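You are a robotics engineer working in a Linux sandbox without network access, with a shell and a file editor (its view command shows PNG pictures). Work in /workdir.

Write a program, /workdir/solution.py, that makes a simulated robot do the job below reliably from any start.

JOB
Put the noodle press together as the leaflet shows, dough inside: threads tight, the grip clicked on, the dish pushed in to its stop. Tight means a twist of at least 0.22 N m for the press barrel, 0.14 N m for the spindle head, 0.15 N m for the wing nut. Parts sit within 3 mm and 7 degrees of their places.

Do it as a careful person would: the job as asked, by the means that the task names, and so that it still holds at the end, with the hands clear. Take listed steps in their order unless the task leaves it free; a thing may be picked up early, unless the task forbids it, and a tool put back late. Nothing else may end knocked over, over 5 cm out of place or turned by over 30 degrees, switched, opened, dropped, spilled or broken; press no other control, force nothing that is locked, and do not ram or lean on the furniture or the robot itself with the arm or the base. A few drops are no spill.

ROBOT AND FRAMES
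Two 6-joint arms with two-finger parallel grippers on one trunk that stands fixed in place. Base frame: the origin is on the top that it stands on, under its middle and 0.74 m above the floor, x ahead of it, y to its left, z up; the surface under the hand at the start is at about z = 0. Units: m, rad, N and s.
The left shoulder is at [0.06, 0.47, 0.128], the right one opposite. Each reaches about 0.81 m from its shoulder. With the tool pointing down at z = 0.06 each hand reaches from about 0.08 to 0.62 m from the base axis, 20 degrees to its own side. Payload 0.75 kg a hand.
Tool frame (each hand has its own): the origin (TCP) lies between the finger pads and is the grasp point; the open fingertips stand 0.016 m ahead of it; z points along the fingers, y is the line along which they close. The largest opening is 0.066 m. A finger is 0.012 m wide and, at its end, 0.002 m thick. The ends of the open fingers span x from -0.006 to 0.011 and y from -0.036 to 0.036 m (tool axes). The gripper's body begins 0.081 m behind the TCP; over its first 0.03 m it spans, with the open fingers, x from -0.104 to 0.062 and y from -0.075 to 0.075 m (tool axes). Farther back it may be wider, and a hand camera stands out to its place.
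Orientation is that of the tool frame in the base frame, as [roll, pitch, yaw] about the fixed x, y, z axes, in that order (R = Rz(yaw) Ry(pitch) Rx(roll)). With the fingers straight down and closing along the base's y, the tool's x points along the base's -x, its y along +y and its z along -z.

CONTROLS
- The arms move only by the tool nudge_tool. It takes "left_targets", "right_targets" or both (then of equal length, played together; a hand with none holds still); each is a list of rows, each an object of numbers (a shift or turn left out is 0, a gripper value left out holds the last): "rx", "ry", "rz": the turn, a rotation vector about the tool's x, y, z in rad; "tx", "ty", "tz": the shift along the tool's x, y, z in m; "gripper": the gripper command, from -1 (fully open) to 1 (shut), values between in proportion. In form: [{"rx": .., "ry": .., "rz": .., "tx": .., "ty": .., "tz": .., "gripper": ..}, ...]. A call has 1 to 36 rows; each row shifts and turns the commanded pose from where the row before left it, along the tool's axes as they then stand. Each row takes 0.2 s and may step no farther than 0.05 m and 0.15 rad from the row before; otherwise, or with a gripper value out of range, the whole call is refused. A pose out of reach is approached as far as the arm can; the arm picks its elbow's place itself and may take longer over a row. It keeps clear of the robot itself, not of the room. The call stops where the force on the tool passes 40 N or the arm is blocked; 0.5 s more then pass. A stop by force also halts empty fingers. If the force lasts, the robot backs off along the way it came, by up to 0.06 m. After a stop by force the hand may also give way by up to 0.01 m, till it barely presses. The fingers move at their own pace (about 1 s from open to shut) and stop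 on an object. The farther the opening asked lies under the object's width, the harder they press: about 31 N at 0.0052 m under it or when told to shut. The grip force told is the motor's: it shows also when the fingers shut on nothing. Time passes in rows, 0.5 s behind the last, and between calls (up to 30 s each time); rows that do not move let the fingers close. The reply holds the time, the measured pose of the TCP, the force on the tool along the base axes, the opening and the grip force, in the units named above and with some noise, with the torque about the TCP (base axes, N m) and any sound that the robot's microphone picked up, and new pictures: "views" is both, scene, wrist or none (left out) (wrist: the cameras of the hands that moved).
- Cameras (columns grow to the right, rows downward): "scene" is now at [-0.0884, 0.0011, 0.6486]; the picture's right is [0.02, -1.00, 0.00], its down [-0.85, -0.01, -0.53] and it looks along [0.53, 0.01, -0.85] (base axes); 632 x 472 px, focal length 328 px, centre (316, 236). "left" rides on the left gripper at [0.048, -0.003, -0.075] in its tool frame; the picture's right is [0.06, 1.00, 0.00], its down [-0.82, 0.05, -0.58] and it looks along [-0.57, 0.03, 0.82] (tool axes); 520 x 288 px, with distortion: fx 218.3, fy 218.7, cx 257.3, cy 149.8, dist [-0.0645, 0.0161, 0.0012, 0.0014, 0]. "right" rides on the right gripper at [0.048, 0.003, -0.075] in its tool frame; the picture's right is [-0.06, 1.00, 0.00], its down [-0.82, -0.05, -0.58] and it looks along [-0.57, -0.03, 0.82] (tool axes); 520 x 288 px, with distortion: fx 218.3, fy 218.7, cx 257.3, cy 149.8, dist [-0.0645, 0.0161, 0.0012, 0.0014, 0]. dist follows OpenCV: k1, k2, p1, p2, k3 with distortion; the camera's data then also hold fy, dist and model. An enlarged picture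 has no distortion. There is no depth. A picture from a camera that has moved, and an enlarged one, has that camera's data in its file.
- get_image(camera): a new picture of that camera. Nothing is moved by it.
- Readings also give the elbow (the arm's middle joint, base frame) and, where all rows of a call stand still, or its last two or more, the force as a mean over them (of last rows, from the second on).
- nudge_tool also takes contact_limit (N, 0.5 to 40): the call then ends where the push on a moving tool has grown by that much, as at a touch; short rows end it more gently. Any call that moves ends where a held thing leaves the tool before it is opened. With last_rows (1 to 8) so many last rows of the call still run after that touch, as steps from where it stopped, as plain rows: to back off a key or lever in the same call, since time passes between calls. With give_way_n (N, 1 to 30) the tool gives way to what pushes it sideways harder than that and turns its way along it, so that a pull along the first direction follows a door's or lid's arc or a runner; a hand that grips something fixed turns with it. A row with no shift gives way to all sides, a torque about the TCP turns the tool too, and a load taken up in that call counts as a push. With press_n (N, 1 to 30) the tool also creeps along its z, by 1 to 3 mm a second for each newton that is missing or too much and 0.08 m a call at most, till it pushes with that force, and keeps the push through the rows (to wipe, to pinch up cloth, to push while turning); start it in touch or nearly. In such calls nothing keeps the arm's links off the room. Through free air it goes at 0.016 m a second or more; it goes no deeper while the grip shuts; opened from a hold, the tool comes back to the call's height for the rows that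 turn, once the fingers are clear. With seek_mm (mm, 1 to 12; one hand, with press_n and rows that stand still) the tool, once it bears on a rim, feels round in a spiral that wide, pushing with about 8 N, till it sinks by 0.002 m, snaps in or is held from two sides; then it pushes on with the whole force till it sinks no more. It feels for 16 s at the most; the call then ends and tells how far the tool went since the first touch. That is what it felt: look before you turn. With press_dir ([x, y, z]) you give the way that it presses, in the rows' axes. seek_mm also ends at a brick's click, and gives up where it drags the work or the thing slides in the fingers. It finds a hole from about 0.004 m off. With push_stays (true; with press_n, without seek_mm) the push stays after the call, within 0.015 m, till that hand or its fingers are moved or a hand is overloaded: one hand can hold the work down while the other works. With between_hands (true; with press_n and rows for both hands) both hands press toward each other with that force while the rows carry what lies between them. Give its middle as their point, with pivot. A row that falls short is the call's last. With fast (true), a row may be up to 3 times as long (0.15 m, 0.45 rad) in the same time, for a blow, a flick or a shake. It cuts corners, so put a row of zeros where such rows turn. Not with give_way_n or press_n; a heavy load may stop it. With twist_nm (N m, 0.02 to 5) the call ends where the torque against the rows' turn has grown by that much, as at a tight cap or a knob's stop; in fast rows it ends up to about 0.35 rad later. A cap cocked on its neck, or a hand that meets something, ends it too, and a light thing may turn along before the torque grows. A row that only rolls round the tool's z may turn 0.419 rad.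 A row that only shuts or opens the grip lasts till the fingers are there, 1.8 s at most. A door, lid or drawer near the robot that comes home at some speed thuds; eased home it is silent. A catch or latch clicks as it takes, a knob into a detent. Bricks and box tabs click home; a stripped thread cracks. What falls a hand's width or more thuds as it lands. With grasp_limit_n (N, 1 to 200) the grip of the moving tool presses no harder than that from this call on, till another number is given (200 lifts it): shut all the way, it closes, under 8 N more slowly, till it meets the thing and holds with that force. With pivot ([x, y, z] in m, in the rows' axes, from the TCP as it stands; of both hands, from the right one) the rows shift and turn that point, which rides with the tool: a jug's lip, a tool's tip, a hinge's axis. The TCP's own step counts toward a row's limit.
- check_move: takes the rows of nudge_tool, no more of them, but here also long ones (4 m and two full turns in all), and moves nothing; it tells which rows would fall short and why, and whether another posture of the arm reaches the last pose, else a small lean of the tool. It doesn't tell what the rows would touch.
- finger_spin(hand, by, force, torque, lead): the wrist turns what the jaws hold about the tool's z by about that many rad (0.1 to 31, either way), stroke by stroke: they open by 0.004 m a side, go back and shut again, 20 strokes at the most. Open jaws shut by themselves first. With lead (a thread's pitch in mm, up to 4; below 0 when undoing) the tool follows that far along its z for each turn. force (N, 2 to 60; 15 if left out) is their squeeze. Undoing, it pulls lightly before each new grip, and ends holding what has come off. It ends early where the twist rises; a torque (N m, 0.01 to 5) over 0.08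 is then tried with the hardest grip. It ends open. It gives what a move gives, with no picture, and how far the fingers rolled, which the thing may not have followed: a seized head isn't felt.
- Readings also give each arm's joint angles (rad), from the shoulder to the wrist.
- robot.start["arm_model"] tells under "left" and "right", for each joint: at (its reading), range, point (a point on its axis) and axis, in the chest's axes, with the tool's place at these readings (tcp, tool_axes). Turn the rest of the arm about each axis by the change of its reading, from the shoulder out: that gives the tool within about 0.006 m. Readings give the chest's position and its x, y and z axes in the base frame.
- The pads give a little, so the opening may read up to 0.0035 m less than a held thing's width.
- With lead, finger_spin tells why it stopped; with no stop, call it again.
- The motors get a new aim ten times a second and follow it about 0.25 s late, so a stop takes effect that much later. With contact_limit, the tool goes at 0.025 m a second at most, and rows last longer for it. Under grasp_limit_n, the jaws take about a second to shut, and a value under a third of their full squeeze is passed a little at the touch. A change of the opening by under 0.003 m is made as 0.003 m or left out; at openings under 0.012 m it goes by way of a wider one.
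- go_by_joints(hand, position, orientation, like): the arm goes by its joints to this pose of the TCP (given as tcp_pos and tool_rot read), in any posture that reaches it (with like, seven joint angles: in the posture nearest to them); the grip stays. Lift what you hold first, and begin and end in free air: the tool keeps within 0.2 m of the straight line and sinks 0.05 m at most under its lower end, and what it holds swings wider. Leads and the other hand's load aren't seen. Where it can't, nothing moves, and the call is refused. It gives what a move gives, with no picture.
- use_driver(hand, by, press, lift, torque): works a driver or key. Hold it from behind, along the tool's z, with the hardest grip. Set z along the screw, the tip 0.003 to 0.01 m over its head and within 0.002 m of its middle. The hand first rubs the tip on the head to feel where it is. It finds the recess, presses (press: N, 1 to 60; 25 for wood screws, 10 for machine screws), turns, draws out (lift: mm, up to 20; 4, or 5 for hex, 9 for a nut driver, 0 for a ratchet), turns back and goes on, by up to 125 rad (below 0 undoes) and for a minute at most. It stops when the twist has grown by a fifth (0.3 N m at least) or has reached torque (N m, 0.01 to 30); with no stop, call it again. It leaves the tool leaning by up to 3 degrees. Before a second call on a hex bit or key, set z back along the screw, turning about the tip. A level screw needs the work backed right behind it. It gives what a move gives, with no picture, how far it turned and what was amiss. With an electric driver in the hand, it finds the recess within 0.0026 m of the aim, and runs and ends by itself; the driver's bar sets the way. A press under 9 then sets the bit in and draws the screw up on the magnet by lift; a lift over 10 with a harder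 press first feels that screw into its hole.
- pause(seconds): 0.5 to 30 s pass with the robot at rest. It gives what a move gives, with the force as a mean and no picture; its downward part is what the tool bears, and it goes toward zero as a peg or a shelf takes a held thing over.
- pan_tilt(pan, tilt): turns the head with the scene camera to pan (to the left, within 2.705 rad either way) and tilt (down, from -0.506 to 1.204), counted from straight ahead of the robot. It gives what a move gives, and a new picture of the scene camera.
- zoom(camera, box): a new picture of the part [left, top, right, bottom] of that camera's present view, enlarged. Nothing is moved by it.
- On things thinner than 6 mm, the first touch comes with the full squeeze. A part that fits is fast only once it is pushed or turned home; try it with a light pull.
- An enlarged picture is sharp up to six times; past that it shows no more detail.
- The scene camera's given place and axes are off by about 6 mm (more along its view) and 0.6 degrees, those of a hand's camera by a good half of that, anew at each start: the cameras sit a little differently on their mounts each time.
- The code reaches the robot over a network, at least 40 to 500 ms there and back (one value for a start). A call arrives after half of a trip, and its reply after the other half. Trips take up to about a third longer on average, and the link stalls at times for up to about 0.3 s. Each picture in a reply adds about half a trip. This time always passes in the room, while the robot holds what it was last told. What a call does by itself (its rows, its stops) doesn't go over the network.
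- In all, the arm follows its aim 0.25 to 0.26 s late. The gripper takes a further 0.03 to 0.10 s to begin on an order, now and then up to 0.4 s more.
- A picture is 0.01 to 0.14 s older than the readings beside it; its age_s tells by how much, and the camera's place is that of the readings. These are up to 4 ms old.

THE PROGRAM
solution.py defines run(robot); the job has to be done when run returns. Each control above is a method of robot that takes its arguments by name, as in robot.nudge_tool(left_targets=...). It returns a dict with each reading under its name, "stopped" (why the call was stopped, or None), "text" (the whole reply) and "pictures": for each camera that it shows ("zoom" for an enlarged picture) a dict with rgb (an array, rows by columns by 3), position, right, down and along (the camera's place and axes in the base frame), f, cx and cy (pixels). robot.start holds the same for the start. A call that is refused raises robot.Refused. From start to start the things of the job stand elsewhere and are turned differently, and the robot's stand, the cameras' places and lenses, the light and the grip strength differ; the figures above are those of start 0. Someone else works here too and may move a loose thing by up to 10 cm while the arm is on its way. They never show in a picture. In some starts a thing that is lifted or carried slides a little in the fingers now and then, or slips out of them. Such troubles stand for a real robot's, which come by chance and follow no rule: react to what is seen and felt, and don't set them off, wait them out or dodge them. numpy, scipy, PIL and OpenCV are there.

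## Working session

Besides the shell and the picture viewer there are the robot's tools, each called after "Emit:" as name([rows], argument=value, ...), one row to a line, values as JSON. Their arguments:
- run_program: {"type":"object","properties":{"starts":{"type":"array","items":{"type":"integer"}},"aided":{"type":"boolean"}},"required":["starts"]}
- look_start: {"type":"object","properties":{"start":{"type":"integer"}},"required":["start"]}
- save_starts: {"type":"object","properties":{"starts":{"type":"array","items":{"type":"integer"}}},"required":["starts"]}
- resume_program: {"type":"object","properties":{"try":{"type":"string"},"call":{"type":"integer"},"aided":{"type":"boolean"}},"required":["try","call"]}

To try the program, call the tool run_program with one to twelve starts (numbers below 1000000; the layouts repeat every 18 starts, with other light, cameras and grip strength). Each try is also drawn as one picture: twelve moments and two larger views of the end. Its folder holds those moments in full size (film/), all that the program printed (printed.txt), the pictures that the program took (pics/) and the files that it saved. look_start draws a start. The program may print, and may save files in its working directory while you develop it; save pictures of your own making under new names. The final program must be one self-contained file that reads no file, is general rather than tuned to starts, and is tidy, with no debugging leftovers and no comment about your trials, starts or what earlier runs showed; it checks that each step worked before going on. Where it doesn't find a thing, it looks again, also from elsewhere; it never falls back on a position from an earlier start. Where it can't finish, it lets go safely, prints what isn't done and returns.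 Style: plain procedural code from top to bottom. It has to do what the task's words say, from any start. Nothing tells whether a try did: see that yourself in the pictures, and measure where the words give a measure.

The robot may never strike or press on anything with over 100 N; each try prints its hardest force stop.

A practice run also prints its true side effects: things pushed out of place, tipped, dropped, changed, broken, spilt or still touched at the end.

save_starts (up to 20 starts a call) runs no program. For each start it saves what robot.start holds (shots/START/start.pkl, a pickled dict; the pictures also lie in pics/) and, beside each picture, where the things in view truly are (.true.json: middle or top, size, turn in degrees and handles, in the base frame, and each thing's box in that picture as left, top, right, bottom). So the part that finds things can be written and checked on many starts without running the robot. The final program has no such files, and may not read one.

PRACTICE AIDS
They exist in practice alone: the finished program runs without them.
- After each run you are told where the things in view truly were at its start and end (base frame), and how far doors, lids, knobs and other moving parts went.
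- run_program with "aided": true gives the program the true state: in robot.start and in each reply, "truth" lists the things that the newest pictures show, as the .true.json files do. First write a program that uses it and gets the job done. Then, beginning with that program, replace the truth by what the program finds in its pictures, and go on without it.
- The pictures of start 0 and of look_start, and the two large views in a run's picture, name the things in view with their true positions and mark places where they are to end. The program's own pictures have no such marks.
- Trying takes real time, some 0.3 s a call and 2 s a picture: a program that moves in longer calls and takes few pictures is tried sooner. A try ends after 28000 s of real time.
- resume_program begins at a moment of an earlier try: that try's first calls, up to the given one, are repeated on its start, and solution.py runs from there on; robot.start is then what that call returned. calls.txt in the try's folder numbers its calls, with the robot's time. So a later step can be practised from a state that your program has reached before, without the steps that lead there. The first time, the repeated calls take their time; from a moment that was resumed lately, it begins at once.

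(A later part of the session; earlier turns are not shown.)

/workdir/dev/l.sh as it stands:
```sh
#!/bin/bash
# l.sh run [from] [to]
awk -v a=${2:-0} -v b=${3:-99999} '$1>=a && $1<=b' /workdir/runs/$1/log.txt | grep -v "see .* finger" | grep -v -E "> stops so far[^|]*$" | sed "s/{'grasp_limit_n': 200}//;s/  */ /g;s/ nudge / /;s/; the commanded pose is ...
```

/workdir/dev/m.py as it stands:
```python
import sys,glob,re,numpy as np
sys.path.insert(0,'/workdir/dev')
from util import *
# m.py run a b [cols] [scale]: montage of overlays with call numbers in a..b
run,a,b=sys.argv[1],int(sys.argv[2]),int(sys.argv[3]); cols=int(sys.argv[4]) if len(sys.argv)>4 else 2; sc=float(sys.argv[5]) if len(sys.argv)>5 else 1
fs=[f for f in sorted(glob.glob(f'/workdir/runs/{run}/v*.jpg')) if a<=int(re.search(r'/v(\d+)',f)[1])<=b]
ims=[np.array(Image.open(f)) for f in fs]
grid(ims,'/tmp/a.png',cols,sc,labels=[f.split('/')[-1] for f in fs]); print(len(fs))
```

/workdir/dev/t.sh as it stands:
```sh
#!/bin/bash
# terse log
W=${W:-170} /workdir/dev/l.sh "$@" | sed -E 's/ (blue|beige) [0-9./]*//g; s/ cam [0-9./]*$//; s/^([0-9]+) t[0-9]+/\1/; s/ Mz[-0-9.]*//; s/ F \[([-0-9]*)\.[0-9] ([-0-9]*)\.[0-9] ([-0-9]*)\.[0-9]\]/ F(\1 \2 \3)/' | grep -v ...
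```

View /tmp/a.png

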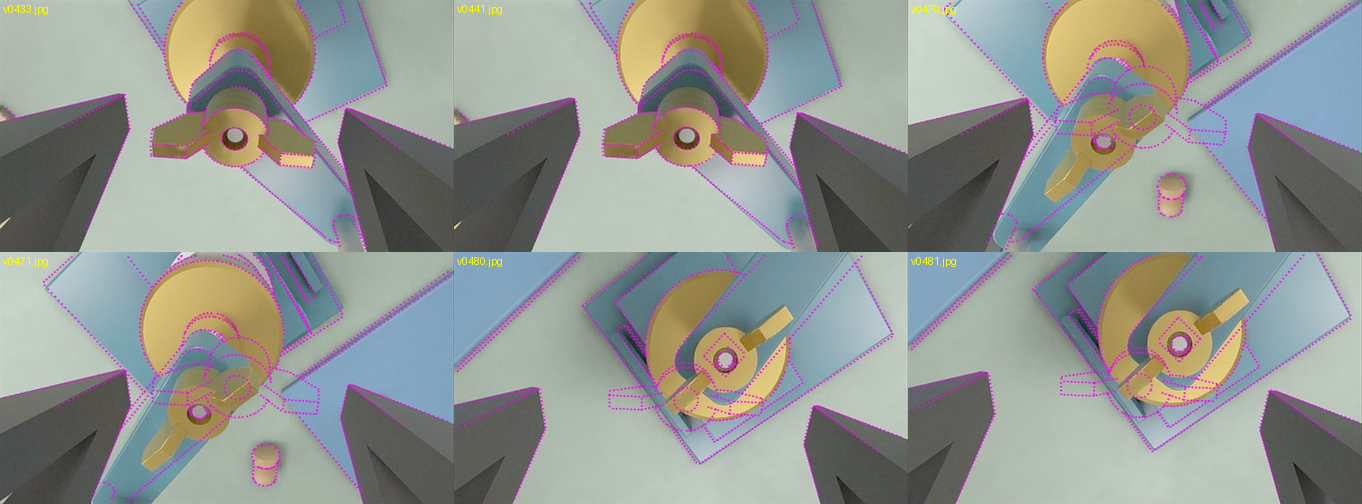

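```bash
cd /workdir && dev/t.sh 035_start3 514 541 | cut -c1-120; grep -E "^(52[2-9]|53[0-9]) .*Mz" runs/035_start3/log.txt | grep -o -E "Mz[-0-9.]+" | tr '\n' ' '; echo; grep -E "^(44[6-9]|45[0-9]) .*Mz" runs/035_start2/log.txt | grep -o -E "Mz[-0-9.]+" | tr '\n' ' '; echo; grep -E "^(43[0-9]) .*Mz" runs/035_start4/log.txt | grep -o -E "Mz[-0-9.]+" | tr '\n' ' '; echo;  dev/t.sh 035_start5 481 490 | cut -c1-150; grep -E "^(48[0-9]|49[0-5]) .*Mz" runs/035_start5/log.txt | grep -o -E "Mz[-0-9.]+" | tr '\n' ' '
```

```text
514 see right stand 0.85/0.8 head 0.65/0.6 crank 0.76/0.5 nut 0.79/1.3
514 screw nut 35.01 False False [0.9 0.7 0.4]
515 R 9 [236.8 -17.2 197.4] z[0.1 -0.3]v yaw-85 F(-4 -14 -5) w55.6/0 
516 R 1 [237.0 -17.1 197.6] z[0.1 -0.3]v yaw-85 F(-2 -9 0) w38.6/27 
517 R 12 {twist_nm: 0.15} [238.5 -18.5 197.5] z[0.1 -0.6]v yaw173 F(1 1 5) w38.6/27 
518 R 34 {twist_nm: 0.15} [237.8 -19.5 197.3] z[-0.0 -0.8]v yaw116 F(-1 -5 1) w38.6/26 
519 R 13 {twist_nm: 0.15} [237.6 -15.9 197.2] z[0.2 -0.0]v yaw94 F(-1 -6 0) w37.3/24 
520 R 1 [237.5 -15.3 196.9] z[0.2 0.2]v yaw94 F(1 4 1) w56.2/0 
521 see right stand 0.82/1.0 head 0.73/0.9 crank 0.75/0.7 nut 0.78/2.9
521 screw nut 38.17 False False [1.0 2.0 0.4]
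522 R 10 [236.3 -17.0 197.1] z[-0.1 -0.3]v yaw-74 F(-4 -11 -4) w56.2/0 
523 R 4 [236.6 -17.5 199.8] z[0.1 0.0]v yaw-74 F(4 10 0) w56.2/0 
524 R 1 [237.1 -18.1 200.0] z[0.2 -0.2]v yaw-73 F(1 5 -1) w38.6/27 
525 R 34 {twist_nm: 0.15} [237.1 -18.1 200.0] z[0.1 -0.1]v yaw-76 F(-1 0 0) w38.6/27 stopped in row 4 (right hand): the 
526 R 1 [237.1 -18.1 200.0] z[0.1 -0.2]v yaw-75 F(-0 1 0) w38.6/27 
527 R 1 [237.1 -18.1 200.0] z[0.1 -0.0]v yaw-75 F(-0 1 1) w38.6/27 
528 R 1 [237.1 -18.1 200.0] z[0.1 -0.0]v yaw-75 F(1 1 1) w38.6/27 
529 R 1 [237.1 -18.1 200.0] z[0.1 -0.1]v yaw-76 F(1 1 1) w38.6/28 
530 R 1 [237.1 -18.1 200.0] z[0.1 -0.1]v yaw-76 F(1 2 1) w38.6/27 
531 R 1 [237.1 -18.1 200.0] z[0.2 -0.1]v yaw-76 F(1 3 3) w38.6/27 
532 R 1 [237.1 -17.9 200.0] z[0.2 -0.1]v yaw-77 F(4 9 7) w38.6/27 
533 R 1 [237.1 -17.9 200.0] z[0.2 -0.0]v yaw-77 F(3 9 6) w38.6/26 
534 R 1 [237.1 -17.9 200.0] z[0.2 -0.0]v yaw-78 F(3 10 6) w38.6/27 
535 R 1 [237.1 -17.9 200.0] z[0.2 -0.1]v yaw-78 F(4 9 5) w38.6/27 
536 R 1 [237.1 -17.8 199.9] z[0.3 0.1]v yaw-79 F(3 0 1) w38.6/27 
537 R 1 [237.1 -17.9 199.9] z[0.3 -0.0]v yaw-79 F(-2 -8 0) w38.6/27 
538 R 1 [237.2 -17.8 199.9] z[0.3 -0.0]v yaw-80 F(4 10 6) w38.6/27 
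539 R 1 [237.2 -17.2 199.6] z[0.3 0.2]v yaw-80 F(4 8 5) w55.6/0 
540 see right stand 0.77/1.9 head 0.85/1.4 nut 0.77/1.5
540 screw nut 38.21 True True [1.0 1.2 0.5]
541 R 7 [237.1 -15.4 227.8] z[0.3 -0.2]v yaw-80 F(-4 -11 -4) w55.6/0 
541 STEP the grip

Mz-0.08 Mz-0.15 Mz-0.18 Mz-0.37 Mz-0.17 Mz0.02 Mz0.24 Mz0.36 Mz0.38 Mz0.36 Mz0.41 Mz0.43 Mz0.39 Mz0.36 Mz0.44 Mz0.41 Mz0.46 Mz0.11 
Mz0.10 Mz0.42 Mz-0.10 Mz-0.08 Mz0.06 Mz0.06 Mz-0.03 Mz0.01 Mz0.07 Mz0.08 Mz0.06 Mz0.07 Mz0.07 Mz0.03 
Mz-0.04 Mz0.19 Mz0.17 Mz-0.02 Mz0.06 Mz0.07 Mz0.03 Mz0.07 Mz0.07 Mz0.04 

481 R 10 [309.2 -56.4 193.2] z[-0.1 -0.7]v yaw-97 F(1 3 2) w55.4/0 
482 R 4 [310.6 -55.2 198.3] z[-0.0 0.1]v yaw-96 F(-0 1 -4) w55.4/0 
483 R 4 [310.6 -55.9 198.9] z[0.2 0.2]v yaw-96 F(5 8 1) w55.4/0 
484 R 4 [309.4 -54.8 193.7] z[-0.2 -0.2]v yaw-96 F(0 -0 1) w55.4/0 
485 R 1 [309.7 -54.8 192.9] z[-0.1 -0.2]v yaw-96 F(-4 -10 -0) w37.2/27 
486 R 34 {twist_nm: 0.15} [310.9 -56.5 190.2] z[-0.4 -0.6]v yaw-153 F(3 2 4) w14.8/26 
487 R 34 {twist_nm: 0.15} [311.0 -58.1 190.0] z[-0.6 -1.1]v yaw149 F(-0 -4 0) w15.1/27 
488 R 34 {twist_nm: 0.15} [309.7 -54.1 190.1] z[-0.4 -0.5]v yaw92 F(-1 -4 0) w14.8/27 
489 R 9 {twist_nm: 0.15} [309.8 -55.2 190.3] z[-0.4 -0.9]v yaw81 F(-0 -2 0) w15.1/27 stopped in row 8 (right hand): the torque grew by the amount aske
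490 R 1 [309.7 -55.2 190.3] z[-0.4 -0.9]v yaw81 F(2 3 3) w15.1/27 

Mz-0.12 Mz-0.12 Mz0.05 Mz0.05 Mz0.17 Mz0.22 Mz0.29 Mz0.17 Mz0.08 Mz0.22 Mz0.39 Mz0.38 Mz0.48 Mz-0.03 
```

```bash
cd /workdir && for k in 2 4 5; do tail -16 runs/035_start$k/log.txt | grep -E "crank|nut|head|stand" | cut -c1-100; done; sed -n '/^48[5-9] /p;/^49[0-6] /p' runs/035_start5/log.txt | cut -c1-210 | grep -v finger
```

```text
511 t1046 PRINT the wing nut: the nut is not where it was
511 t1046     head barrel [278.0 35.5 103.7] z[-0.5 -0.1]^ yaw-83
511 t1046     barrel stand [278.6 35.7 45.2] z[-0.5 -0.3]^ yaw-39
511 t1046     die stand [278.0 35.2 52.7] z[-0.5 0.1]^ yaw115
511 t1046     crank head [278.1 35.6 159.5] z[-4.7 -0.8]^ yaw-173
511 t1046     nut head [292.2 35.7 178.5] z[-1.4 2.0]^ yaw136
511 t1046     stand  [278.9 35.4 -0.5] z[-0.3 -0.3]^ yaw174
507 t976 PRINT the wing nut: the nut is not where it was
507 t976     stand  [253.3 -53.5 0.2] z[-0.2 0.0]^ yaw-146
507 t976     head barrel [253.3 -53.9 105.2] z[-0.3 -0.2]^ yaw51
507 t976     barrel stand [253.1 -53.8 46.4] z[-0.1 0.3]^ yaw-38
507 t976     die stand [253.0 -53.5 53.9] z[-0.1 0.9]^ yaw94
507 t976     crank head [253.0 -53.4 161.2] z[4.2 -2.9]^ yaw-39
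507 t976     nut head [260.7 -59.4 174.4] z[-1.3 -0.9]^ yaw33
546 t1039 PRINT the wing nut: the nut is not where it was
546 t1039     head barrel [310.3 -56.3 104.5] z[-0.0 -0.0]^ yaw-25
546 t1039     barrel stand [310.7 -56.3 46.0] z[-0.2 -0.1]^ yaw40
546 t1039     die stand [310.4 -56.2 53.8] z[-0.3 1.2]^ yaw-46
546 t1039     crank head [310.9 -56.6 160.4] z[-4.4 1.5]^ yaw155
546 t1039     nut head [310.1 -54.6 171.0] z[0.4 0.9]^ yaw-9
546 t1039     stand  [310.3 -56.1 0.1] z[0.1 -0.2]^ yaw-26
485 t917   R nudge 1 {'grasp_limit_n': 200} [309.7 -54.8 192.9] z[-0.1 -0.2]v yaw-96 F [-4.6 -10.7 -0.2] Mz0.17 w37.2/27 
486 t926   R nudge 34 {'twist_nm': 0.15} [310.9 -56.5 190.2] z[-0.4 -0.6]v yaw-153 F [3.4 2.0 4.3] Mz0.22 w14.8/26 
487 t936   R nudge 34 {'twist_nm': 0.15} [311.0 -58.1 190.0] z[-0.6 -1.1]v yaw149 F [-0.1 -4.6 0.3] Mz0.29 w15.1/27 
488 t944   R nudge 34 {'twist_nm': 0.15} [309.7 -54.1 190.1] z[-0.4 -0.5]v yaw92 F [-1.7 -4.0 0.2] Mz0.17 w14.8/27 
489 t947   R nudge 9 {'twist_nm': 0.15} [309.8 -55.2 190.3] z[-0.4 -0.9]v yaw81 F [-0.8 -2.2 0.1] Mz0.08 w15.1/27 stopped in row 8 (right hand): the torque grew by the amount asked; the commanded pose is now th
489 t947     > stopped in row 8 (right hand): the torque grew by the amount asked; the commanded pose is now the measured one
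490 t948   R nudge 1  [309.7 -55.2 190.3] z[-0.4 -0.9]v yaw81 F [2.5 3.6 3.5] Mz0.22 w15.1/27 
491 t948   R nudge 1  [309.7 -55.2 190.3] z[-0.4 -0.9]v yaw81 F [-0.4 -0.7 1.3] Mz0.39 w15.1/27 
492 t949   R nudge 1  [309.8 -55.2 190.3] z[-0.4 -0.9]v yaw81 F [4.5 7.1 3.2] Mz0.38 w15.1/27 
493 t950   R nudge 1  [309.7 -55.2 190.3] z[-0.4 -0.8]v yaw81 F [-2.0 -4.2 -0.7] Mz0.48 w15.1/27 
494 t952   R nudge 1 {'grasp_limit_n': 200} [310.2 -54.7 190.1] z[-0.1 -0.8]v yaw81 F [3.8 6.4 3.2] Mz-0.03 w55.7/0 
495 t952     see right blue 0.60/0.9 head 0.67/0.2 crank 0.60/0.3 stand 0.67/0.3 cam 0.3/0.22
496 t952     see right blue 0.59/0.1 head 0.70/0.0 crank 0.65/0.1 stand 0.76/0.1 cam 0.1/0.02
496 t952 PRINT the wing nut: the nut is not to be seen on its thread
```

```bash
cd /workdir && grep -E "STEP|PRINT|MISFIT|  DO " runs/035_start3/log.txt | cut -c1-130 | awk '$1>=541'; dev/t.sh 035_start3 556 590 | cut -c1-150
```

```text
541 t1069 STEP the grip
544 t1075   DO lower grip 
544 t1075   DO take grip R-70 c0.9
564 t1109 PRINT the grip: the stand is not where it was
564 t1109   DO put_away grip
574 t1141   DO locate  stand
576 t1141   DO locate  grip
577 t1141   DO lower grip 
577 t1141   DO take grip R-70 c1.0
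587 t1165 PRINT the grip: stopped in row 6 (right hand): the held thing left the tool; the commanded pose is now the measured one
592 t1173   DO locate  grip
593 t1173   DO lower grip 
593 t1173   DO take grip R-70 c1.0
612 t1207 PRINT the grip: the stand is not where it was
612 t1207   DO put_away grip
621 t1235   DO locate  stand
623 t1235   DO locate  grip
624 t1235   DO lower grip 
624 t1235   DO take grip R-90 c1.3
648 t1280   DO release_on grip
652 t1286   MISFIT grip [1.5 1.4 1.2] True
666 t1324   MISFIT grip [3.1 1.4 2.3] False
666 t1324 PRINT the grip: the grip does not sit in its place: 3.1 mm aside, 1.4 mm up, 2.3 degrees
683 t1368 PRINT the grip: nudge_tool was refused: 32 is not a number from 1 to 30
701 t1414 PRINT the grip: nudge_tool was refused: 32 is not a number from 1 to 30

556 see right grip 0.69/0.6
556 see right NONE
557 R 33 [184.1 15.1 221.0] z[36.3 39.6]v yaw-132 F(-0 1 4) w21.6/27 
558 see right grip 0.67/0.5
558 see right nut 0.73/1.9
559 R 4 [187.6 15.7 218.9] z[36.3 39.9]v yaw-135 F(-1 1 4) w21.6/27 
560 R 4 [188.4 15.6 219.7] z[36.6 39.7]v yaw-134 F(-1 -5 0) w21.6/27 
561 R 4 [189.0 15.4 220.5] z[36.8 39.6]v yaw-137 F(0 -4 -3) w21.6/27 
562 see right grip 0.69/0.0
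562 see right nut 0.67/0.2
563 see scene NONE
564 see scene NONE
564 PRINT the grip: the stand is not where it was
564 DO put_away grip
565 R 8 [188.2 16.8 253.0] z[36.4 39.6]v yaw-135 F(0 0 -6) w21.6/26 
566 R 36 [441.8 -675.6 117.4] z[-22.1 -3.4]v yaw-162 F(-13 4 -1) w21.6/27 
567 R 13 [497.8 -377.5 66.7] z[-17.3 -3.4]v yaw-164 F(14 2 -0) w21.6/27 
568 R 30 {press_n: 2, press_dir: [-0.2725092262198797, -0.040006966151097154, 0.9613210516182547]} [501.2 -376.5 40.3] z[-15.8 -3.2]v yaw-164 F(1 -0 2
569 R 1 [500.1 -376.6 39.2] z[-16.1 -3.3]v yaw-164 F(-2 -1 1) w65.9/0 
570 R 1 [500.0 -376.6 39.1] z[-16.1 -3.3]v yaw-164 F(-3 -1 1) w65.9/0 
571 R 10 [511.0 -374.2 78.1] z[-17.1 -3.6]v yaw-164 F(-12 -2 -1) w65.9/0 
572 R 15 [244.9 -499.6 281.8] z[0.9 -0.1]v yaw-180 F(4 0 5) w65.9/0 
574 see scene stand 0.69/0.5 barrel 0.82/0.2 head 0.84/0.3 crank 0.48/0.7 nut 0.80/0.2
574 see scene dish 0.81/0.1 stand 0.65/0.2 barrel 0.72/0.1 head 0.84/0.1 crank 0.49/0.1 nut 0.81/0.2
574 DO locate stand
576 DO locate grip
577 see scene grip 0.78/0.0
577 DO lower grip 
577 DO take grip R-70 c1.0
578 R 1 [244.0 -499.6 280.9] z[0.7 0.1]v yaw-180 F(0 0 0) w42.1/0 
579 R 15 [501.0 -375.4 87.5] z[-16.3 -4.6]v yaw-165 F(-13 -3 -1) w42.1/0 
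580 see right grip 0.75/0.5
581 R 8 [490.7 -377.7 49.9] z[-16.2 -4.5]v yaw-164 F(9 3 -0) w42.1/0 
582 see right grip 0.72/0.2
583 R 8 [481.4 -380.9 17.9] z[-16.5 -4.0]v yaw-164 F(3 2 4) w42.1/0 
584 R 4 [481.0 -382.6 18.9] z[-16.2 -4.3]v yaw-165 F(13 2 -2) w42.1/0 
585 R 4 [481.7 -381.6 20.7] z[-16.0 -4.0]v yaw-164 F(-1 -0 -6) w42.1/0 
586 R 1 [482.0 -381.1 21.2] z[-16.0 -4.0]v yaw-164 F(-1 -0 -0) w21.6/27 
587 R 7 [480.9 -380.8 52.7] z[-16.2 -4.0]v yaw-164 F(-8 -1 0) w0.0/21 stopped in row 6 (right hand): the held thing left the tool
587 PRINT the grip: stopped in row 6 (right hand): the held thing left the tool
588 R 1 [481.9 -381.0 52.4] z[-16.0 -4.0]v yaw-164 F(2 -0 -0) w18.1/0 
589 R 10 [496.2 -377.4 96.3] z[-16.3 -4.0]v yaw-164 F(-13 -3 -1) w18.1/0 
590 R 14 [245.9 -500.1 281.2] z[0.9 0.6]v yaw-180 F(6 0 4) w18.1/0 
```

```bash
cd /workdir && dev/t.sh 035_start3 636 684 | cut -c1-190; grep -E "^(65[3-9]|66[0-9]|67[0-9]|68[0-3]) .*> " runs/035_start3/log.txt | cut -c1-330 | head -20
```

```text
636 R 34 [189.2 16.6 219.6] z[40.3 40.8]^ yaw-32 F(0 -9 1) w20.8/27 
637 see right grip 0.66/3.3
637 see right crank 0.85/2.0 nut 0.63/1.3
638 R 7 [187.5 13.5 217.2] z[36.5 41.5]v yaw-130 F(-0 -1 -7) w20.5/27 
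639 R 4 [189.6 12.7 221.4] z[36.6 41.4]v yaw-131 F(-1 0 -6) w20.5/27 
640 see right grip 0.67/0.2
640 see right crank 0.77/1.3 nut 0.56/0.6
641 R 4 [190.1 12.9 219.3] z[37.5 40.6]v yaw-133 F(1 -9 -1) w20.5/27 
642 see right grip 0.68/0.1
642 see right crank 0.80/0.2 nut 0.66/0.2
643 R 4 [190.8 12.7 213.7] z[37.3 40.6]v yaw-133 F(-0 0 3) w20.5/27 
644 R 4 [190.9 12.7 209.6] z[37.2 40.7]v yaw-134 F(0 1 4) w20.5/27 
645 R 4 [190.3 13.1 205.8] z[37.2 40.8]v yaw-134 F(-0 0 5) w20.5/26 
646 R 3 [190.3 13.2 200.4] z[37.1 40.9]v yaw-134 F(0 0 4) w20.5/27 
647 R 4 [190.2 13.0 197.7] z[37.1 41.0]v yaw-134 F(-0 -1 6) w20.5/27 
648 see right grip 0.60/0.7
648 see right head 0.51/1.2 crank 0.86/0.9 nut 0.67/1.1
648 DO release_on grip
649 R 4 [190.7 13.0 197.2] z[37.2 40.9]v yaw-134 F(0 -2 3) w20.5/27 
650 R 1 [191.2 12.7 196.1] z[37.3 40.8]v yaw-135 F(0 -2 1) w38.6/0 
651 R 7 [168.8 -11.8 205.6] z[37.5 40.7]v yaw-136 F(0 10 -3) w38.6/0 
652 see right head 0.49/0.5 crank 0.81/0.5 nut 0.73/0.7 grip 0.69/0.2
652 MISFIT grip [1.5 1.4 1.2] True
653 L 1 [248.0 499.3 276.0] z[0.2 -1.7]v yaw180 F(-1 -0 -2) w0.0/19 
654 R 36 [252.2 -499.1 281.4] z[-0.4 0.9]v yaw179 F(1 1 4) w38.6/0 
655 R 1 [252.2 -499.7 276.2] z[-0.8 1.4]v yaw180 F(2 1 4) w38.6/0 
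656 L 35 [195.9 23.1 229.3] z[0.2 1.1]v yaw-44 F(-3 9 -3) w0.0/18 
657 see left stand 0.67/5.5 crank 0.54/2.5 grip 0.71/3.2
658 L 4 [193.8 24.1 225.1] z[-0.4 0.4]v yaw-45 F(4 -15 5) w0.0/18 
659 L 4 [195.5 26.5 225.1] z[0.0 0.5]v yaw-44 F(0 -2 -2) w0.0/19 
660 L 4 [195.4 25.4 228.8] z[-0.1 -0.1]v yaw-44 F(1 -2 -2) w0.0/18 
661 L 10 {press_n: 4, press_dir: [0.02899593533758946, -0.052546308373415916, 0.9981974359866008]} [195.5 24.0 225.1] z[0.3 -1.6]v yaw-44 F(3 -11 9) 
662 L 10 {press_n: 12, press_dir: [0.006999942833473262, -0.06853719952086254, 0.9976240038622594]} [195.3 24.5 224.7] z[0.8 -3.2]v yaw-44 F(1 -6 15) 
663 L 10 {press_n: 16, press_dir: [-0.01799902801574631, -0.08348180787969074, 0.9963467382109638]} [195.1 24.4 223.7] z[1.0 -4.2]v yaw-44 F(0 -2 22) 
663 > heard: snap
664 L 15 {press_n: 1, press_dir: [-0.03199453894628033, -0.09440329601547134, 0.9950197823053722]} [195.3 24.3 223.9] z[0.7 -3.1]v yaw-44 F(-0 -1 9) w
665 L 5 [195.6 25.5 228.4] z[0.3 -0.9]v yaw-44 F(-4 11 -5) w0.0/18 
666 see left stand 0.72/1.0 crank 0.53/0.4 grip 0.77/0.8
666 MISFIT grip [3.1 1.4 2.3] False
666 PRINT the grip: the grip does not sit in its place: 3.1 mm aside, 1.4 mm up, 2.3 degrees
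667 L 1 [195.6 25.2 228.7] z[0.2 -0.8]v yaw-44 F(-3 8 -3) w18.1/0 
668 L 9 [197.1 23.5 273.6] z[0.1 -0.2]v yaw-44 F(-0 1 -1) w18.1/0 
669 L 35 [248.3 500.5 278.0] z[-0.3 -1.5]v yaw-180 F(5 1 3) w18.1/0 
671 see scene stand 0.71/0.9 barrel 0.75/0.3 head 0.77/0.4 crank 0.75/0.8 nut 0.57/0.8 grip 0.78/0.5
671 see scene dish 0.81/0.1 stand 0.61/0.5 barrel 0.75/0.2 head 0.80/0.4 crank 0.74/0.5 nut 0.71/0.6 grip 0.82/0.0
672 L 1 [247.9 500.5 277.9] z[-0.1 -1.5]v yaw-180 F(3 -0 3) w0.0/21 
673 L 35 [200.5 25.8 229.0] z[0.2 1.1]v yaw-44 F(-3 12 -6) w0.0/21 
674 see left stand 0.76/1.6 crank 0.59/1.4 grip 0.70/1.1
675 L 4 [198.5 25.1 223.9] z[-0.2 0.6]v yaw-44 F(6 -14 5) w0.0/21 
676 L 4 [194.6 25.2 224.4] z[0.0 0.3]v yaw-44 F(4 -13 4) w0.0/21 
677 L 4 [194.6 25.2 227.7] z[-0.1 0.1]v yaw-44 F(-0 -0 -5) w0.0/21 
678 L 10 {press_n: 4, press_dir: [0.03699155841118058, -0.049538399414663384, 0.9980869559260583]} [195.1 24.3 223.9] z[0.6 -1.6]v yaw-44 F(3 -10 8) 
679 L 10 {press_n: 12, press_dir: [0.009999833334166666, -0.06454451990274468, 0.9978647244410499]} [194.9 24.9 223.8] z[1.0 -3.1]v yaw-44 F(1 -5 16) 
680 L 10 {press_n: 16, press_dir: [-0.01399954267114845, -0.0795008520336635, 0.996736488411516]} [194.5 25.1 223.6] z[1.2 -4.1]v yaw-44 F(1 -5 21) w0
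681 L 10 {press_n: 20, press_dir: [-0.0279963414767504, -0.09043332689342408, 0.9955089242447324]} [194.5 25.1 223.5] z[1.4 -4.6]v yaw-44 F(-0 -4 26) 
682 L 10 {press_n: 24, press_dir: [-0.03599222450386935, -0.09538529012965916, 0.9947895285949402]} [194.4 25.2 223.4] z[1.4 -5.1]v yaw-44 F(0 -2 30) 
683 L 10 {press_n: 28, press_dir: [-0.0419876530890479, -0.1013285488011451, 0.9939665800146037]} [194.4 25.4 223.4] z[1.6 -5.8]v yaw-44 F(1 -4 35) w0
683 PRINT the grip: nudge_tool was refused: 32 is not a number from 1 to 30
684 L 1 [189.3 20.2 223.8] z[1.6 -6.9]v yaw-45 F(-2 -0 26) w16.7/0 

663 t1319     > heard: snap
```

```bash
cd /workdir && python dev/m.py 035_start3 556 564 3 0.7 && cp /tmp/a.png /tmp/b.png && python dev/m.py 035_start3 640 683 3 0.7
```

```text
5
7
```

View /tmp/a.png

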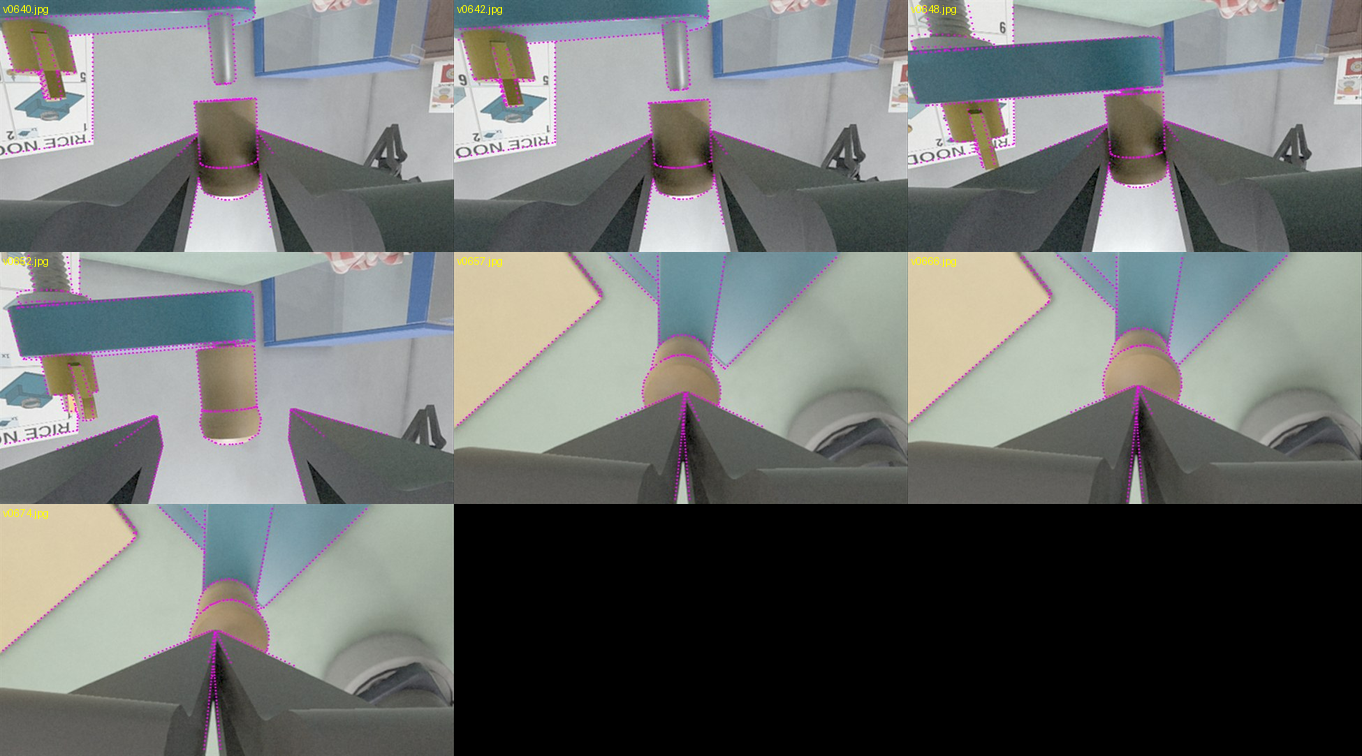

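View /tmp/b.png

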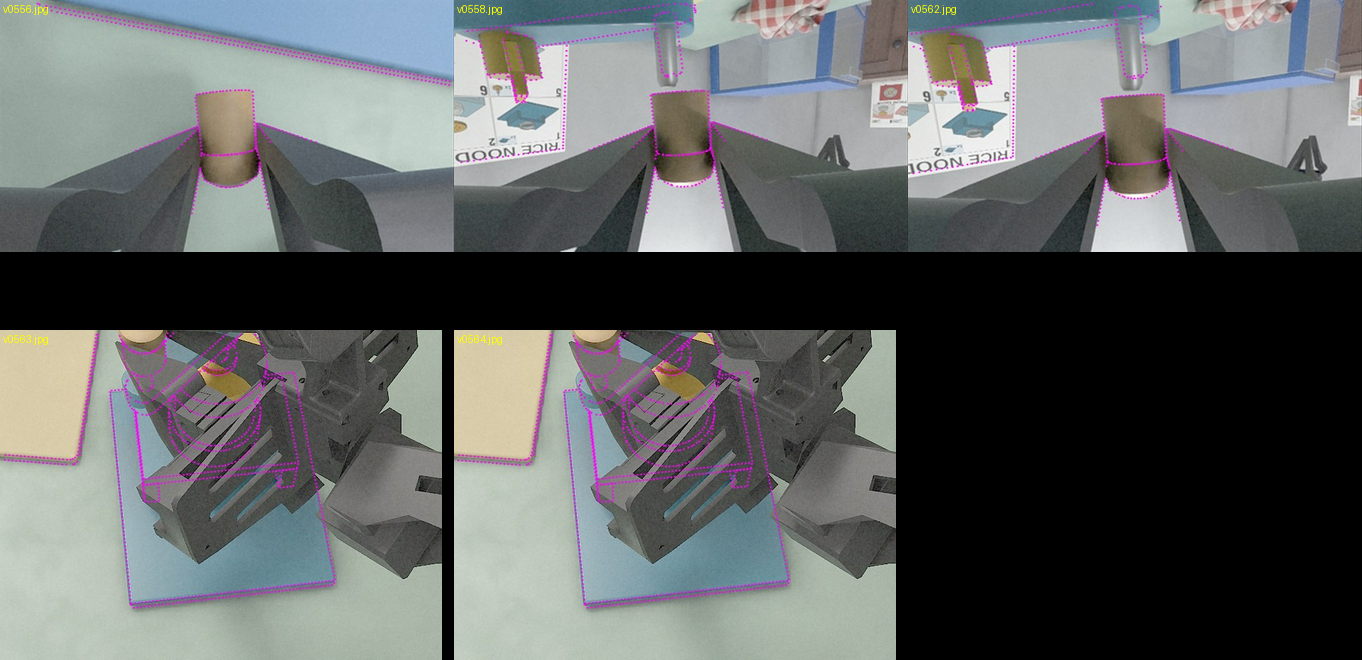

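```bash
cd /workdir && for r in 035_start2 035_start3 035_start4 035_start5 034_start1; do echo "== $r"; awk '/STEP/{printf "\n%s %s: ", $4,$5} /twist_nm/{match($0,/Mz[-0-9.]+/); printf "%s%s%s ", $3=="L"?"L":"R", substr($0,RSTART+2,RLENGTH-2), /stopped/?"!":""} / nudge 1  \[/{match($0,/Mz[-0-9.]+/); printf "(%s)", substr($0,RSTART+2,RLENGTH-2)}' runs/$r/log.txt | grep -E "[LR]-?0" | cut -c1-420; done
```

```text
== 035_start2
the barrel: L0.18 L0.17 L0.13 L0.15 L0.12 L0.24 L-0.06! (0.27)(0.24)(0.53)(0.57)(0.62)
the head: L0.14 L0.09 L0.11 L0.14 L0.14 L0.07! (0.29)(0.55)
the wing: L0.10 L0.15 L0.14 L0.09 L0.14 L0.09 L0.12 L0.11 L0.11 L0.15 L0.13 L0.15 L0.14 L0.42 L-0.10! (-0.08)(0.06)(0.06)(-0.03)(0.01)(0.07)(0.08)(0.06)(0.07)(0.07)(0.03)(0.03)(0.03)(0.07)(-0.01)(0.05)(-0.01)(0.01)(0.04)(0.05)
== 035_start3
the barrel: L0.15 L0.12 L0.22 L0.17 L0.09 L0.28 L-0.25! (0.04)(0.23)(0.50)(0.72)
the head: L0.20 L0.18 L0.18 L0.14 L0.13 L-0.44! (-0.21)(-0.02)(0.25)(0.41)(0.39)(0.66)
the wing: R0.13 R0.18 R0.15 R0.14 R0.15 R0.12 R0.12 R0.14 R0.15 R0.14 R0.18 R0.19 R0.27 R-0.11 R-0.37! (-0.17)(0.02)(0.24)(0.36)(0.38)(0.36)(0.41)(0.43)(0.39)(0.36)(0.44)(0.41)(0.46)
== 035_start4
the barrel: R0.17 R0.13 R0.14 R0.10 R0.14 R0.37 R-0.20! (-0.16)(0.20)(0.23)(0.51)(0.73)
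the head: R0.11 R0.12 R0.16 R0.09 R0.08 R0.00! (0.25)(0.52)
the wing: R0.12 R0.15 R0.12 R0.17 R0.11 R0.17 R0.10 R0.13 R0.17 R0.14 R0.13 R0.19 R0.17 R-0.02! (0.06)(0.07)(0.03)(0.07)(0.07)(0.04)(0.05)(0.05)(0.06)(0.14)(0.05)(0.11)(0.15)(0.09)(0.16)(0.18)(0.13)(0.17)(0.18)(0.15)
== 035_start5
the barrel: R0.08 R0.11 R0.11 R0.09 R0.13 R0.15 R-0.42! (-0.29)(-0.01)(0.25)(0.41)(0.62)
the head: R0.12 R0.09 R0.10 R0.08 R0.14 R0.16 R-0.33! (-0.08)(-0.04)(0.23)(0.36)(0.36)(0.65)
the wing: R0.06 R0.13 R0.09 R0.09 R0.11 R0.14 R0.12 R0.11 R0.07 R0.14 R0.13 R0.10 R0.23 R0.34 R0.22 R0.29 R0.17 R0.08! (0.22)(0.39)(0.38)(0.48)
== 034_start1
the barrel: L0.14 L0.13 L0.16 L0.14 L0.16 L0.25 L-0.14! (0.03)(0.26)(0.50)(0.45)(0.73)
the head: R0.11 R0.17 R0.18 R0.17 R0.21 R-0.33! (-0.05)(0.00)(0.20)(0.44)
the wing: R0.18 R0.18 R0.16 R0.15 R0.18 R0.17 R0.16 R0.15 R0.19 R0.15 R0.20 R0.13 R0.10 R0.17 R0.17 R0.10 R0.16 R0.11 R0.21 R0.17 R0.17 R0.18 R0.20 R0.21 R0.17 R0.13 R0.17 R0.19 R0.14 R0.21 R0.17 R0.12 R0.14 R-0.15! (-0.01)(0.18)(0.43)(0.40)(0.54)
```

```bash
cd /workdir && dev/t.sh 035_start3 370 384 | cut -c1-130; python dev/m.py 035_start3 374 382 3 0.6; for k in 2 4 5; do grep -E "STEP|PRINT|  DO " runs/035_start$k/log.txt | awk '$1<110' | cut -c1-110; done
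```

```text
370 R 4 [231.6 -20.6 206.0] z[51.0 26.1]v yaw-35 F(-0 1 3) w38.6/27 
371 see right nut 0.86/0.0
371 see right head 0.79/0.1 crank 0.82/0.1
372 R 4 [231.1 -20.4 204.3] z[50.8 26.4]v yaw-37 F(-1 9 -3) w38.6/27 
373 R 4 [231.3 -20.7 199.8] z[50.9 26.3]v yaw-43 F(-0 1 4) w38.6/27 
374 R 4 [231.4 -20.8 199.5] z[51.0 26.2]^ yaw-91 F(-1 -2 6) w38.6/27 
375 R 4 [231.9 -20.9 199.1] z[50.9 26.3]^ yaw-107 F(-0 -2 9) w38.6/28 
376 see right nut 0.86/0.1
376 see right head 0.75/0.5 crank 0.77/0.5
377 R 5 [231.6 -20.8 208.4] z[50.8 26.3]^ yaw-131 F(1 1 -6) w38.6/27 
378 see right nut 0.85/0.0
378 see right head 0.81/0.2 crank 0.84/0.2
379 R 4 [231.5 -20.8 204.3] z[50.8 26.4]^ yaw-137 F(0 2 3) w38.6/27 
380 see right nut 0.85/0.0
380 see right crank 0.82/0.4
381 see scene NONE
381 see scene head 0.52/0.5 crank 0.59/0.5
382 see scene NONE
382 see scene head 0.55/0.1 barrel 0.45/0.2 crank 0.61/0.1
382 PRINT the wing nut: the stand is not where it was
382 DO put_away nut
383 R 8 [231.7 -20.5 242.0] z[50.9 26.3]^ yaw-137 F(0 -1 -5) w38.6/27 
384 R 36 [462.2 -454.2 94.6] z[-1.2 -11.1]v yaw175 F(-9 -1 -1) w38.3/27 

5
1 t1 STEP looking round
5 t9   DO locate  stand
6 t9   DO locate  beige
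7 t9   DO locate  blue
8 t9   DO locate  leaflet
9 t9   DO locate  dish
10 t9   DO locate  head
11 t9   DO locate  dough
13 t9   DO locate  barrel
14 t9   DO locate  die
15 t9   DO locate  crank
16 t9   DO locate  grip
17 t9   DO locate  nut
35 t65 STEP the die
38 t70   DO drag_stand [290.0 37.5 0.1] z[0.0 0.0]^ yaw175
38 t70   DO take stand L-15 c0.3
44 t89 PRINT the die: the stand is not where it was
49 t99   DO locate  stand
50 t99   DO drag_stand [290.0 37.5 0.2] z[0.0 0.0]^ yaw175
50 t99   DO take stand L+15 c0.3
71 t151 PRINT the die: the stand is not yet in its place
73 t151   DO lower die 
73 t151   DO take die L+15 c0.2
99 t201   DO release_on die 
103 t207 STEP the barrel
108 t215   DO lower barrel 
108 t215   DO take barrel L-55 c0.9
1 t1 STEP looking round
5 t6   DO locate  stand
6 t6   DO locate  beige
7 t6   DO locate  blue
8 t6   DO locate  leaflet
9 t6   DO locate  dish
10 t6   DO locate  head
11 t6   DO locate  dough
13 t6   DO locate  barrel
14 t6   DO locate  die
15 t6   DO locate  crank
16 t6   DO locate  grip
17 t6   DO locate  nut
35 t56 STEP the die
38 t61   DO drag_stand [260.0 -62.5 -0.0] z[0.0 0.0]^ yaw-147
38 t61   DO take stand R+0 c0.0
58 t106 PRINT the die: the stand is not yet in its place
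60 t106   DO lower die 
60 t106   DO take die L+15 c0.2
86 t152   DO release_on die 
90 t158 STEP the barrel
93 t164   DO lower barrel 
93 t164   DO take barrel L-70 c1.0
1 t1 STEP looking round
5 t9   DO locate  stand
6 t9   DO locate  beige
7 t9   DO locate  blue
8 t9   DO locate  leaflet
9 t9   DO locate  dish
10 t9   DO locate  head
11 t9   DO locate  dough
13 t9   DO locate  barrel
14 t9   DO locate  die
15 t9   DO locate  crank
16 t9   DO locate  grip
17 t9   DO locate  nut
35 t57 STEP the die
38 t62   DO drag_stand [230.0 -12.5 0.1] z[0.0 0.0]^ yaw-24
38 t62   DO take stand R+15 c0.3
45 t79 PRINT the die: the stand is not where it was
50 t88   DO locate  stand
51 t88   DO lower die 
51 t88   DO take die L+30 c0.5
78 t136   DO release_on die 
82 t141 STEP the barrel
85 t146   DO lower barrel 
85 t146   DO take barrel L+70 c1.0
```

View /tmp/a.png

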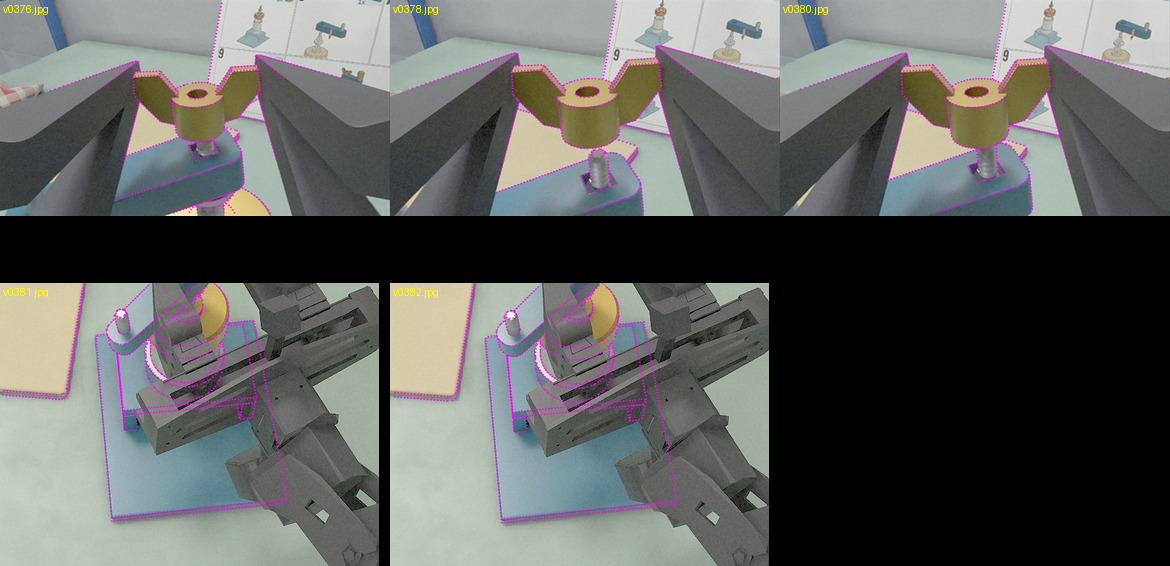

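```bash
cd /workdir && dev/t.sh 035_start4 44 60 | cut -c1-130;  dev/t.sh 035_start2 57 72 | cut -c1-130; dev/t.sh 035_start3 360 370 | cut -c1-130
```

```text
44 see right stand 0.55/0.4
45 R 6 [314.9 -134.4 61.4] z[-1.0 -0.3]v yaw-143 F(1 2 3) w66.0/0 
46 R 4 [316.3 -134.9 61.2] z[-0.7 -0.0]v yaw-143 F(7 10 -2) w66.0/0 
47 R 1 [316.0 -135.1 61.4] z[-0.5 0.1]v yaw-143 F(3 6 -1) w49.6/33 
48 R 13 [282.5 -78.4 62.2] z[0.8 -1.2]v yaw-145 F(-1 -20 -0) w49.8/33 
49 R 9 [270.6 -63.4 62.6] z[1.4 -1.0]v yaw-146 F(2 -15 0) w49.8/33 
50 R 8 [250.0 -51.6 62.6] z[0.9 -0.2]v yaw-145 F(1 -7 -11) w49.8/34 
51 R 4 [249.7 -52.1 62.7] z[1.1 0.4]v yaw-144 F(9 17 -4) w49.8/33 
52 R 4 [249.9 -52.0 62.7] z[1.1 0.6]v yaw-144 F(6 12 -1) w49.6/33 
53 R 1 [250.6 -53.8 62.7] z[1.4 0.2]v yaw-144 F(4 6 -1) w65.6/0 
54 R 9 [249.9 -55.0 120.1] z[1.4 -0.3]v yaw-144 F(0 0 -6) w65.6/0 
55 see right stand 0.59/1.4
56 R 21 [246.0 -502.6 279.5] z[0.2 1.8]v yaw180 F(6 0 4) w65.6/0 
58 see scene stand 0.64/0.2 head 0.77/0.1 dough 0.74/0.1 barrel 0.84/0.1 die 0.98/0.1
58 see scene stand 0.70/0.2 dish 0.70/0.1 crank 0.77/0.1 grip 0.68/0.1 nut 0.87/0.1
58 PRINT the die: the stand is not yet in its place
60 see scene stand 0.64/0.0 head 0.76/0.1 dough 0.75/0.1 barrel 0.85/0.1 die 0.98/0.0
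60 see scene stand 0.70/0.0 dish 0.71/0.1 crank 0.76/0.0 grip 0.69/0.1 nut 0.87/0.1
60 DO lower die 
60 DO take die L+15 c0.2


57 L 6 [362.2 30.7 61.3] z[-4.2 -13.8]v yaw-110 F(-0 1 5) w66.1/0 
58 L 4 [362.2 28.2 61.6] z[-3.8 -14.2]v yaw-110 F(9 -10 -0) w66.1/0 
59 L 4 [361.8 29.1 61.5] z[-3.9 -14.2]v yaw-110 F(6 -10 -2) w66.1/0 
60 L 1 [362.1 29.4 61.6] z[-3.8 -14.2]v yaw-110 F(6 -9 -0) w49.3/30 
61 L 11 [314.8 51.8 61.3] z[-3.3 -14.2]v yaw-107 F(16 -11 -0) w49.0/29 
62 L 8 [300.2 46.8 61.5] z[-3.2 -13.4]v yaw-107 F(14 -7 -0) w49.0/29 
63 L 9 [277.9 34.8 61.5] z[-3.6 -13.4]v yaw-108 F(6 1 -3) w49.0/28 
64 L 4 [277.9 34.7 61.6] z[-4.4 -13.1]v yaw-109 F(-5 13 -0) w49.0/29 
65 L 4 [277.9 34.7 61.6] z[-4.4 -13.1]v yaw-109 F(-3 8 1) w49.0/28 
66 L 1 [277.2 33.6 61.7] z[-4.3 -13.2]v yaw-109 F(-4 7 0) w65.8/0 
67 L 9 [279.7 47.5 118.4] z[-4.1 -12.9]v yaw-109 F(0 -1 -5) w65.8/0 
68 see left stand 0.69/1.7
69 L 20 [248.3 501.1 278.4] z[0.4 -1.5]v yaw180 F(5 -0 4) w65.8/0 
71 see scene head 0.75/0.1 dough 0.74/0.1 barrel 0.81/0.1 die 0.76/0.1 crank 0.83/0.2 stand 0.77/1.9
71 see scene dish 0.79/0.2 grip 0.85/0.2 nut 0.85/0.1 stand 0.77/0.2
71 PRINT the die: the stand is not yet in its place


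360 R 4 [230.4 -19.7 204.8] z[50.8 26.4]v yaw-30 F(-0 1 4) w38.6/27 
361 see right nut 0.85/0.0
361 see right head 0.64/0.1 crank 0.80/0.1
362 R 4 [231.0 -21.1 204.0] z[51.0 26.1]v yaw-25 F(-0 4 -4) w38.6/27 
363 R 4 [230.9 -20.0 200.8] z[50.9 26.3]v yaw-16 F(-1 1 4) w38.6/27 
364 R 4 [230.8 -19.8 200.6] z[50.9 26.3]^ yaw-85 F(-1 1 7) w38.6/27 
365 R 5 [230.8 -19.4 200.4] z[50.8 26.4]^ yaw-118 F(-0 -3 10) w38.6/27 
366 see right nut 0.86/0.0
366 see right head 0.75/0.5 crank 0.77/0.6
367 R 4 [231.0 -20.0 207.2] z[50.9 26.3]v yaw-18 F(0 -0 -6) w38.6/27 
368 R 4 [231.6 -19.9 208.1] z[51.0 26.0]v yaw-10 F(1 -1 -5) w38.6/27 
369 see right nut 0.86/0.0
369 see right head 0.73/0.1 crank 0.84/0.1
370 R 4 [231.6 -20.6 206.0] z[51.0 26.1]v yaw-35 F(-0 1 3) w38.6/27 
```

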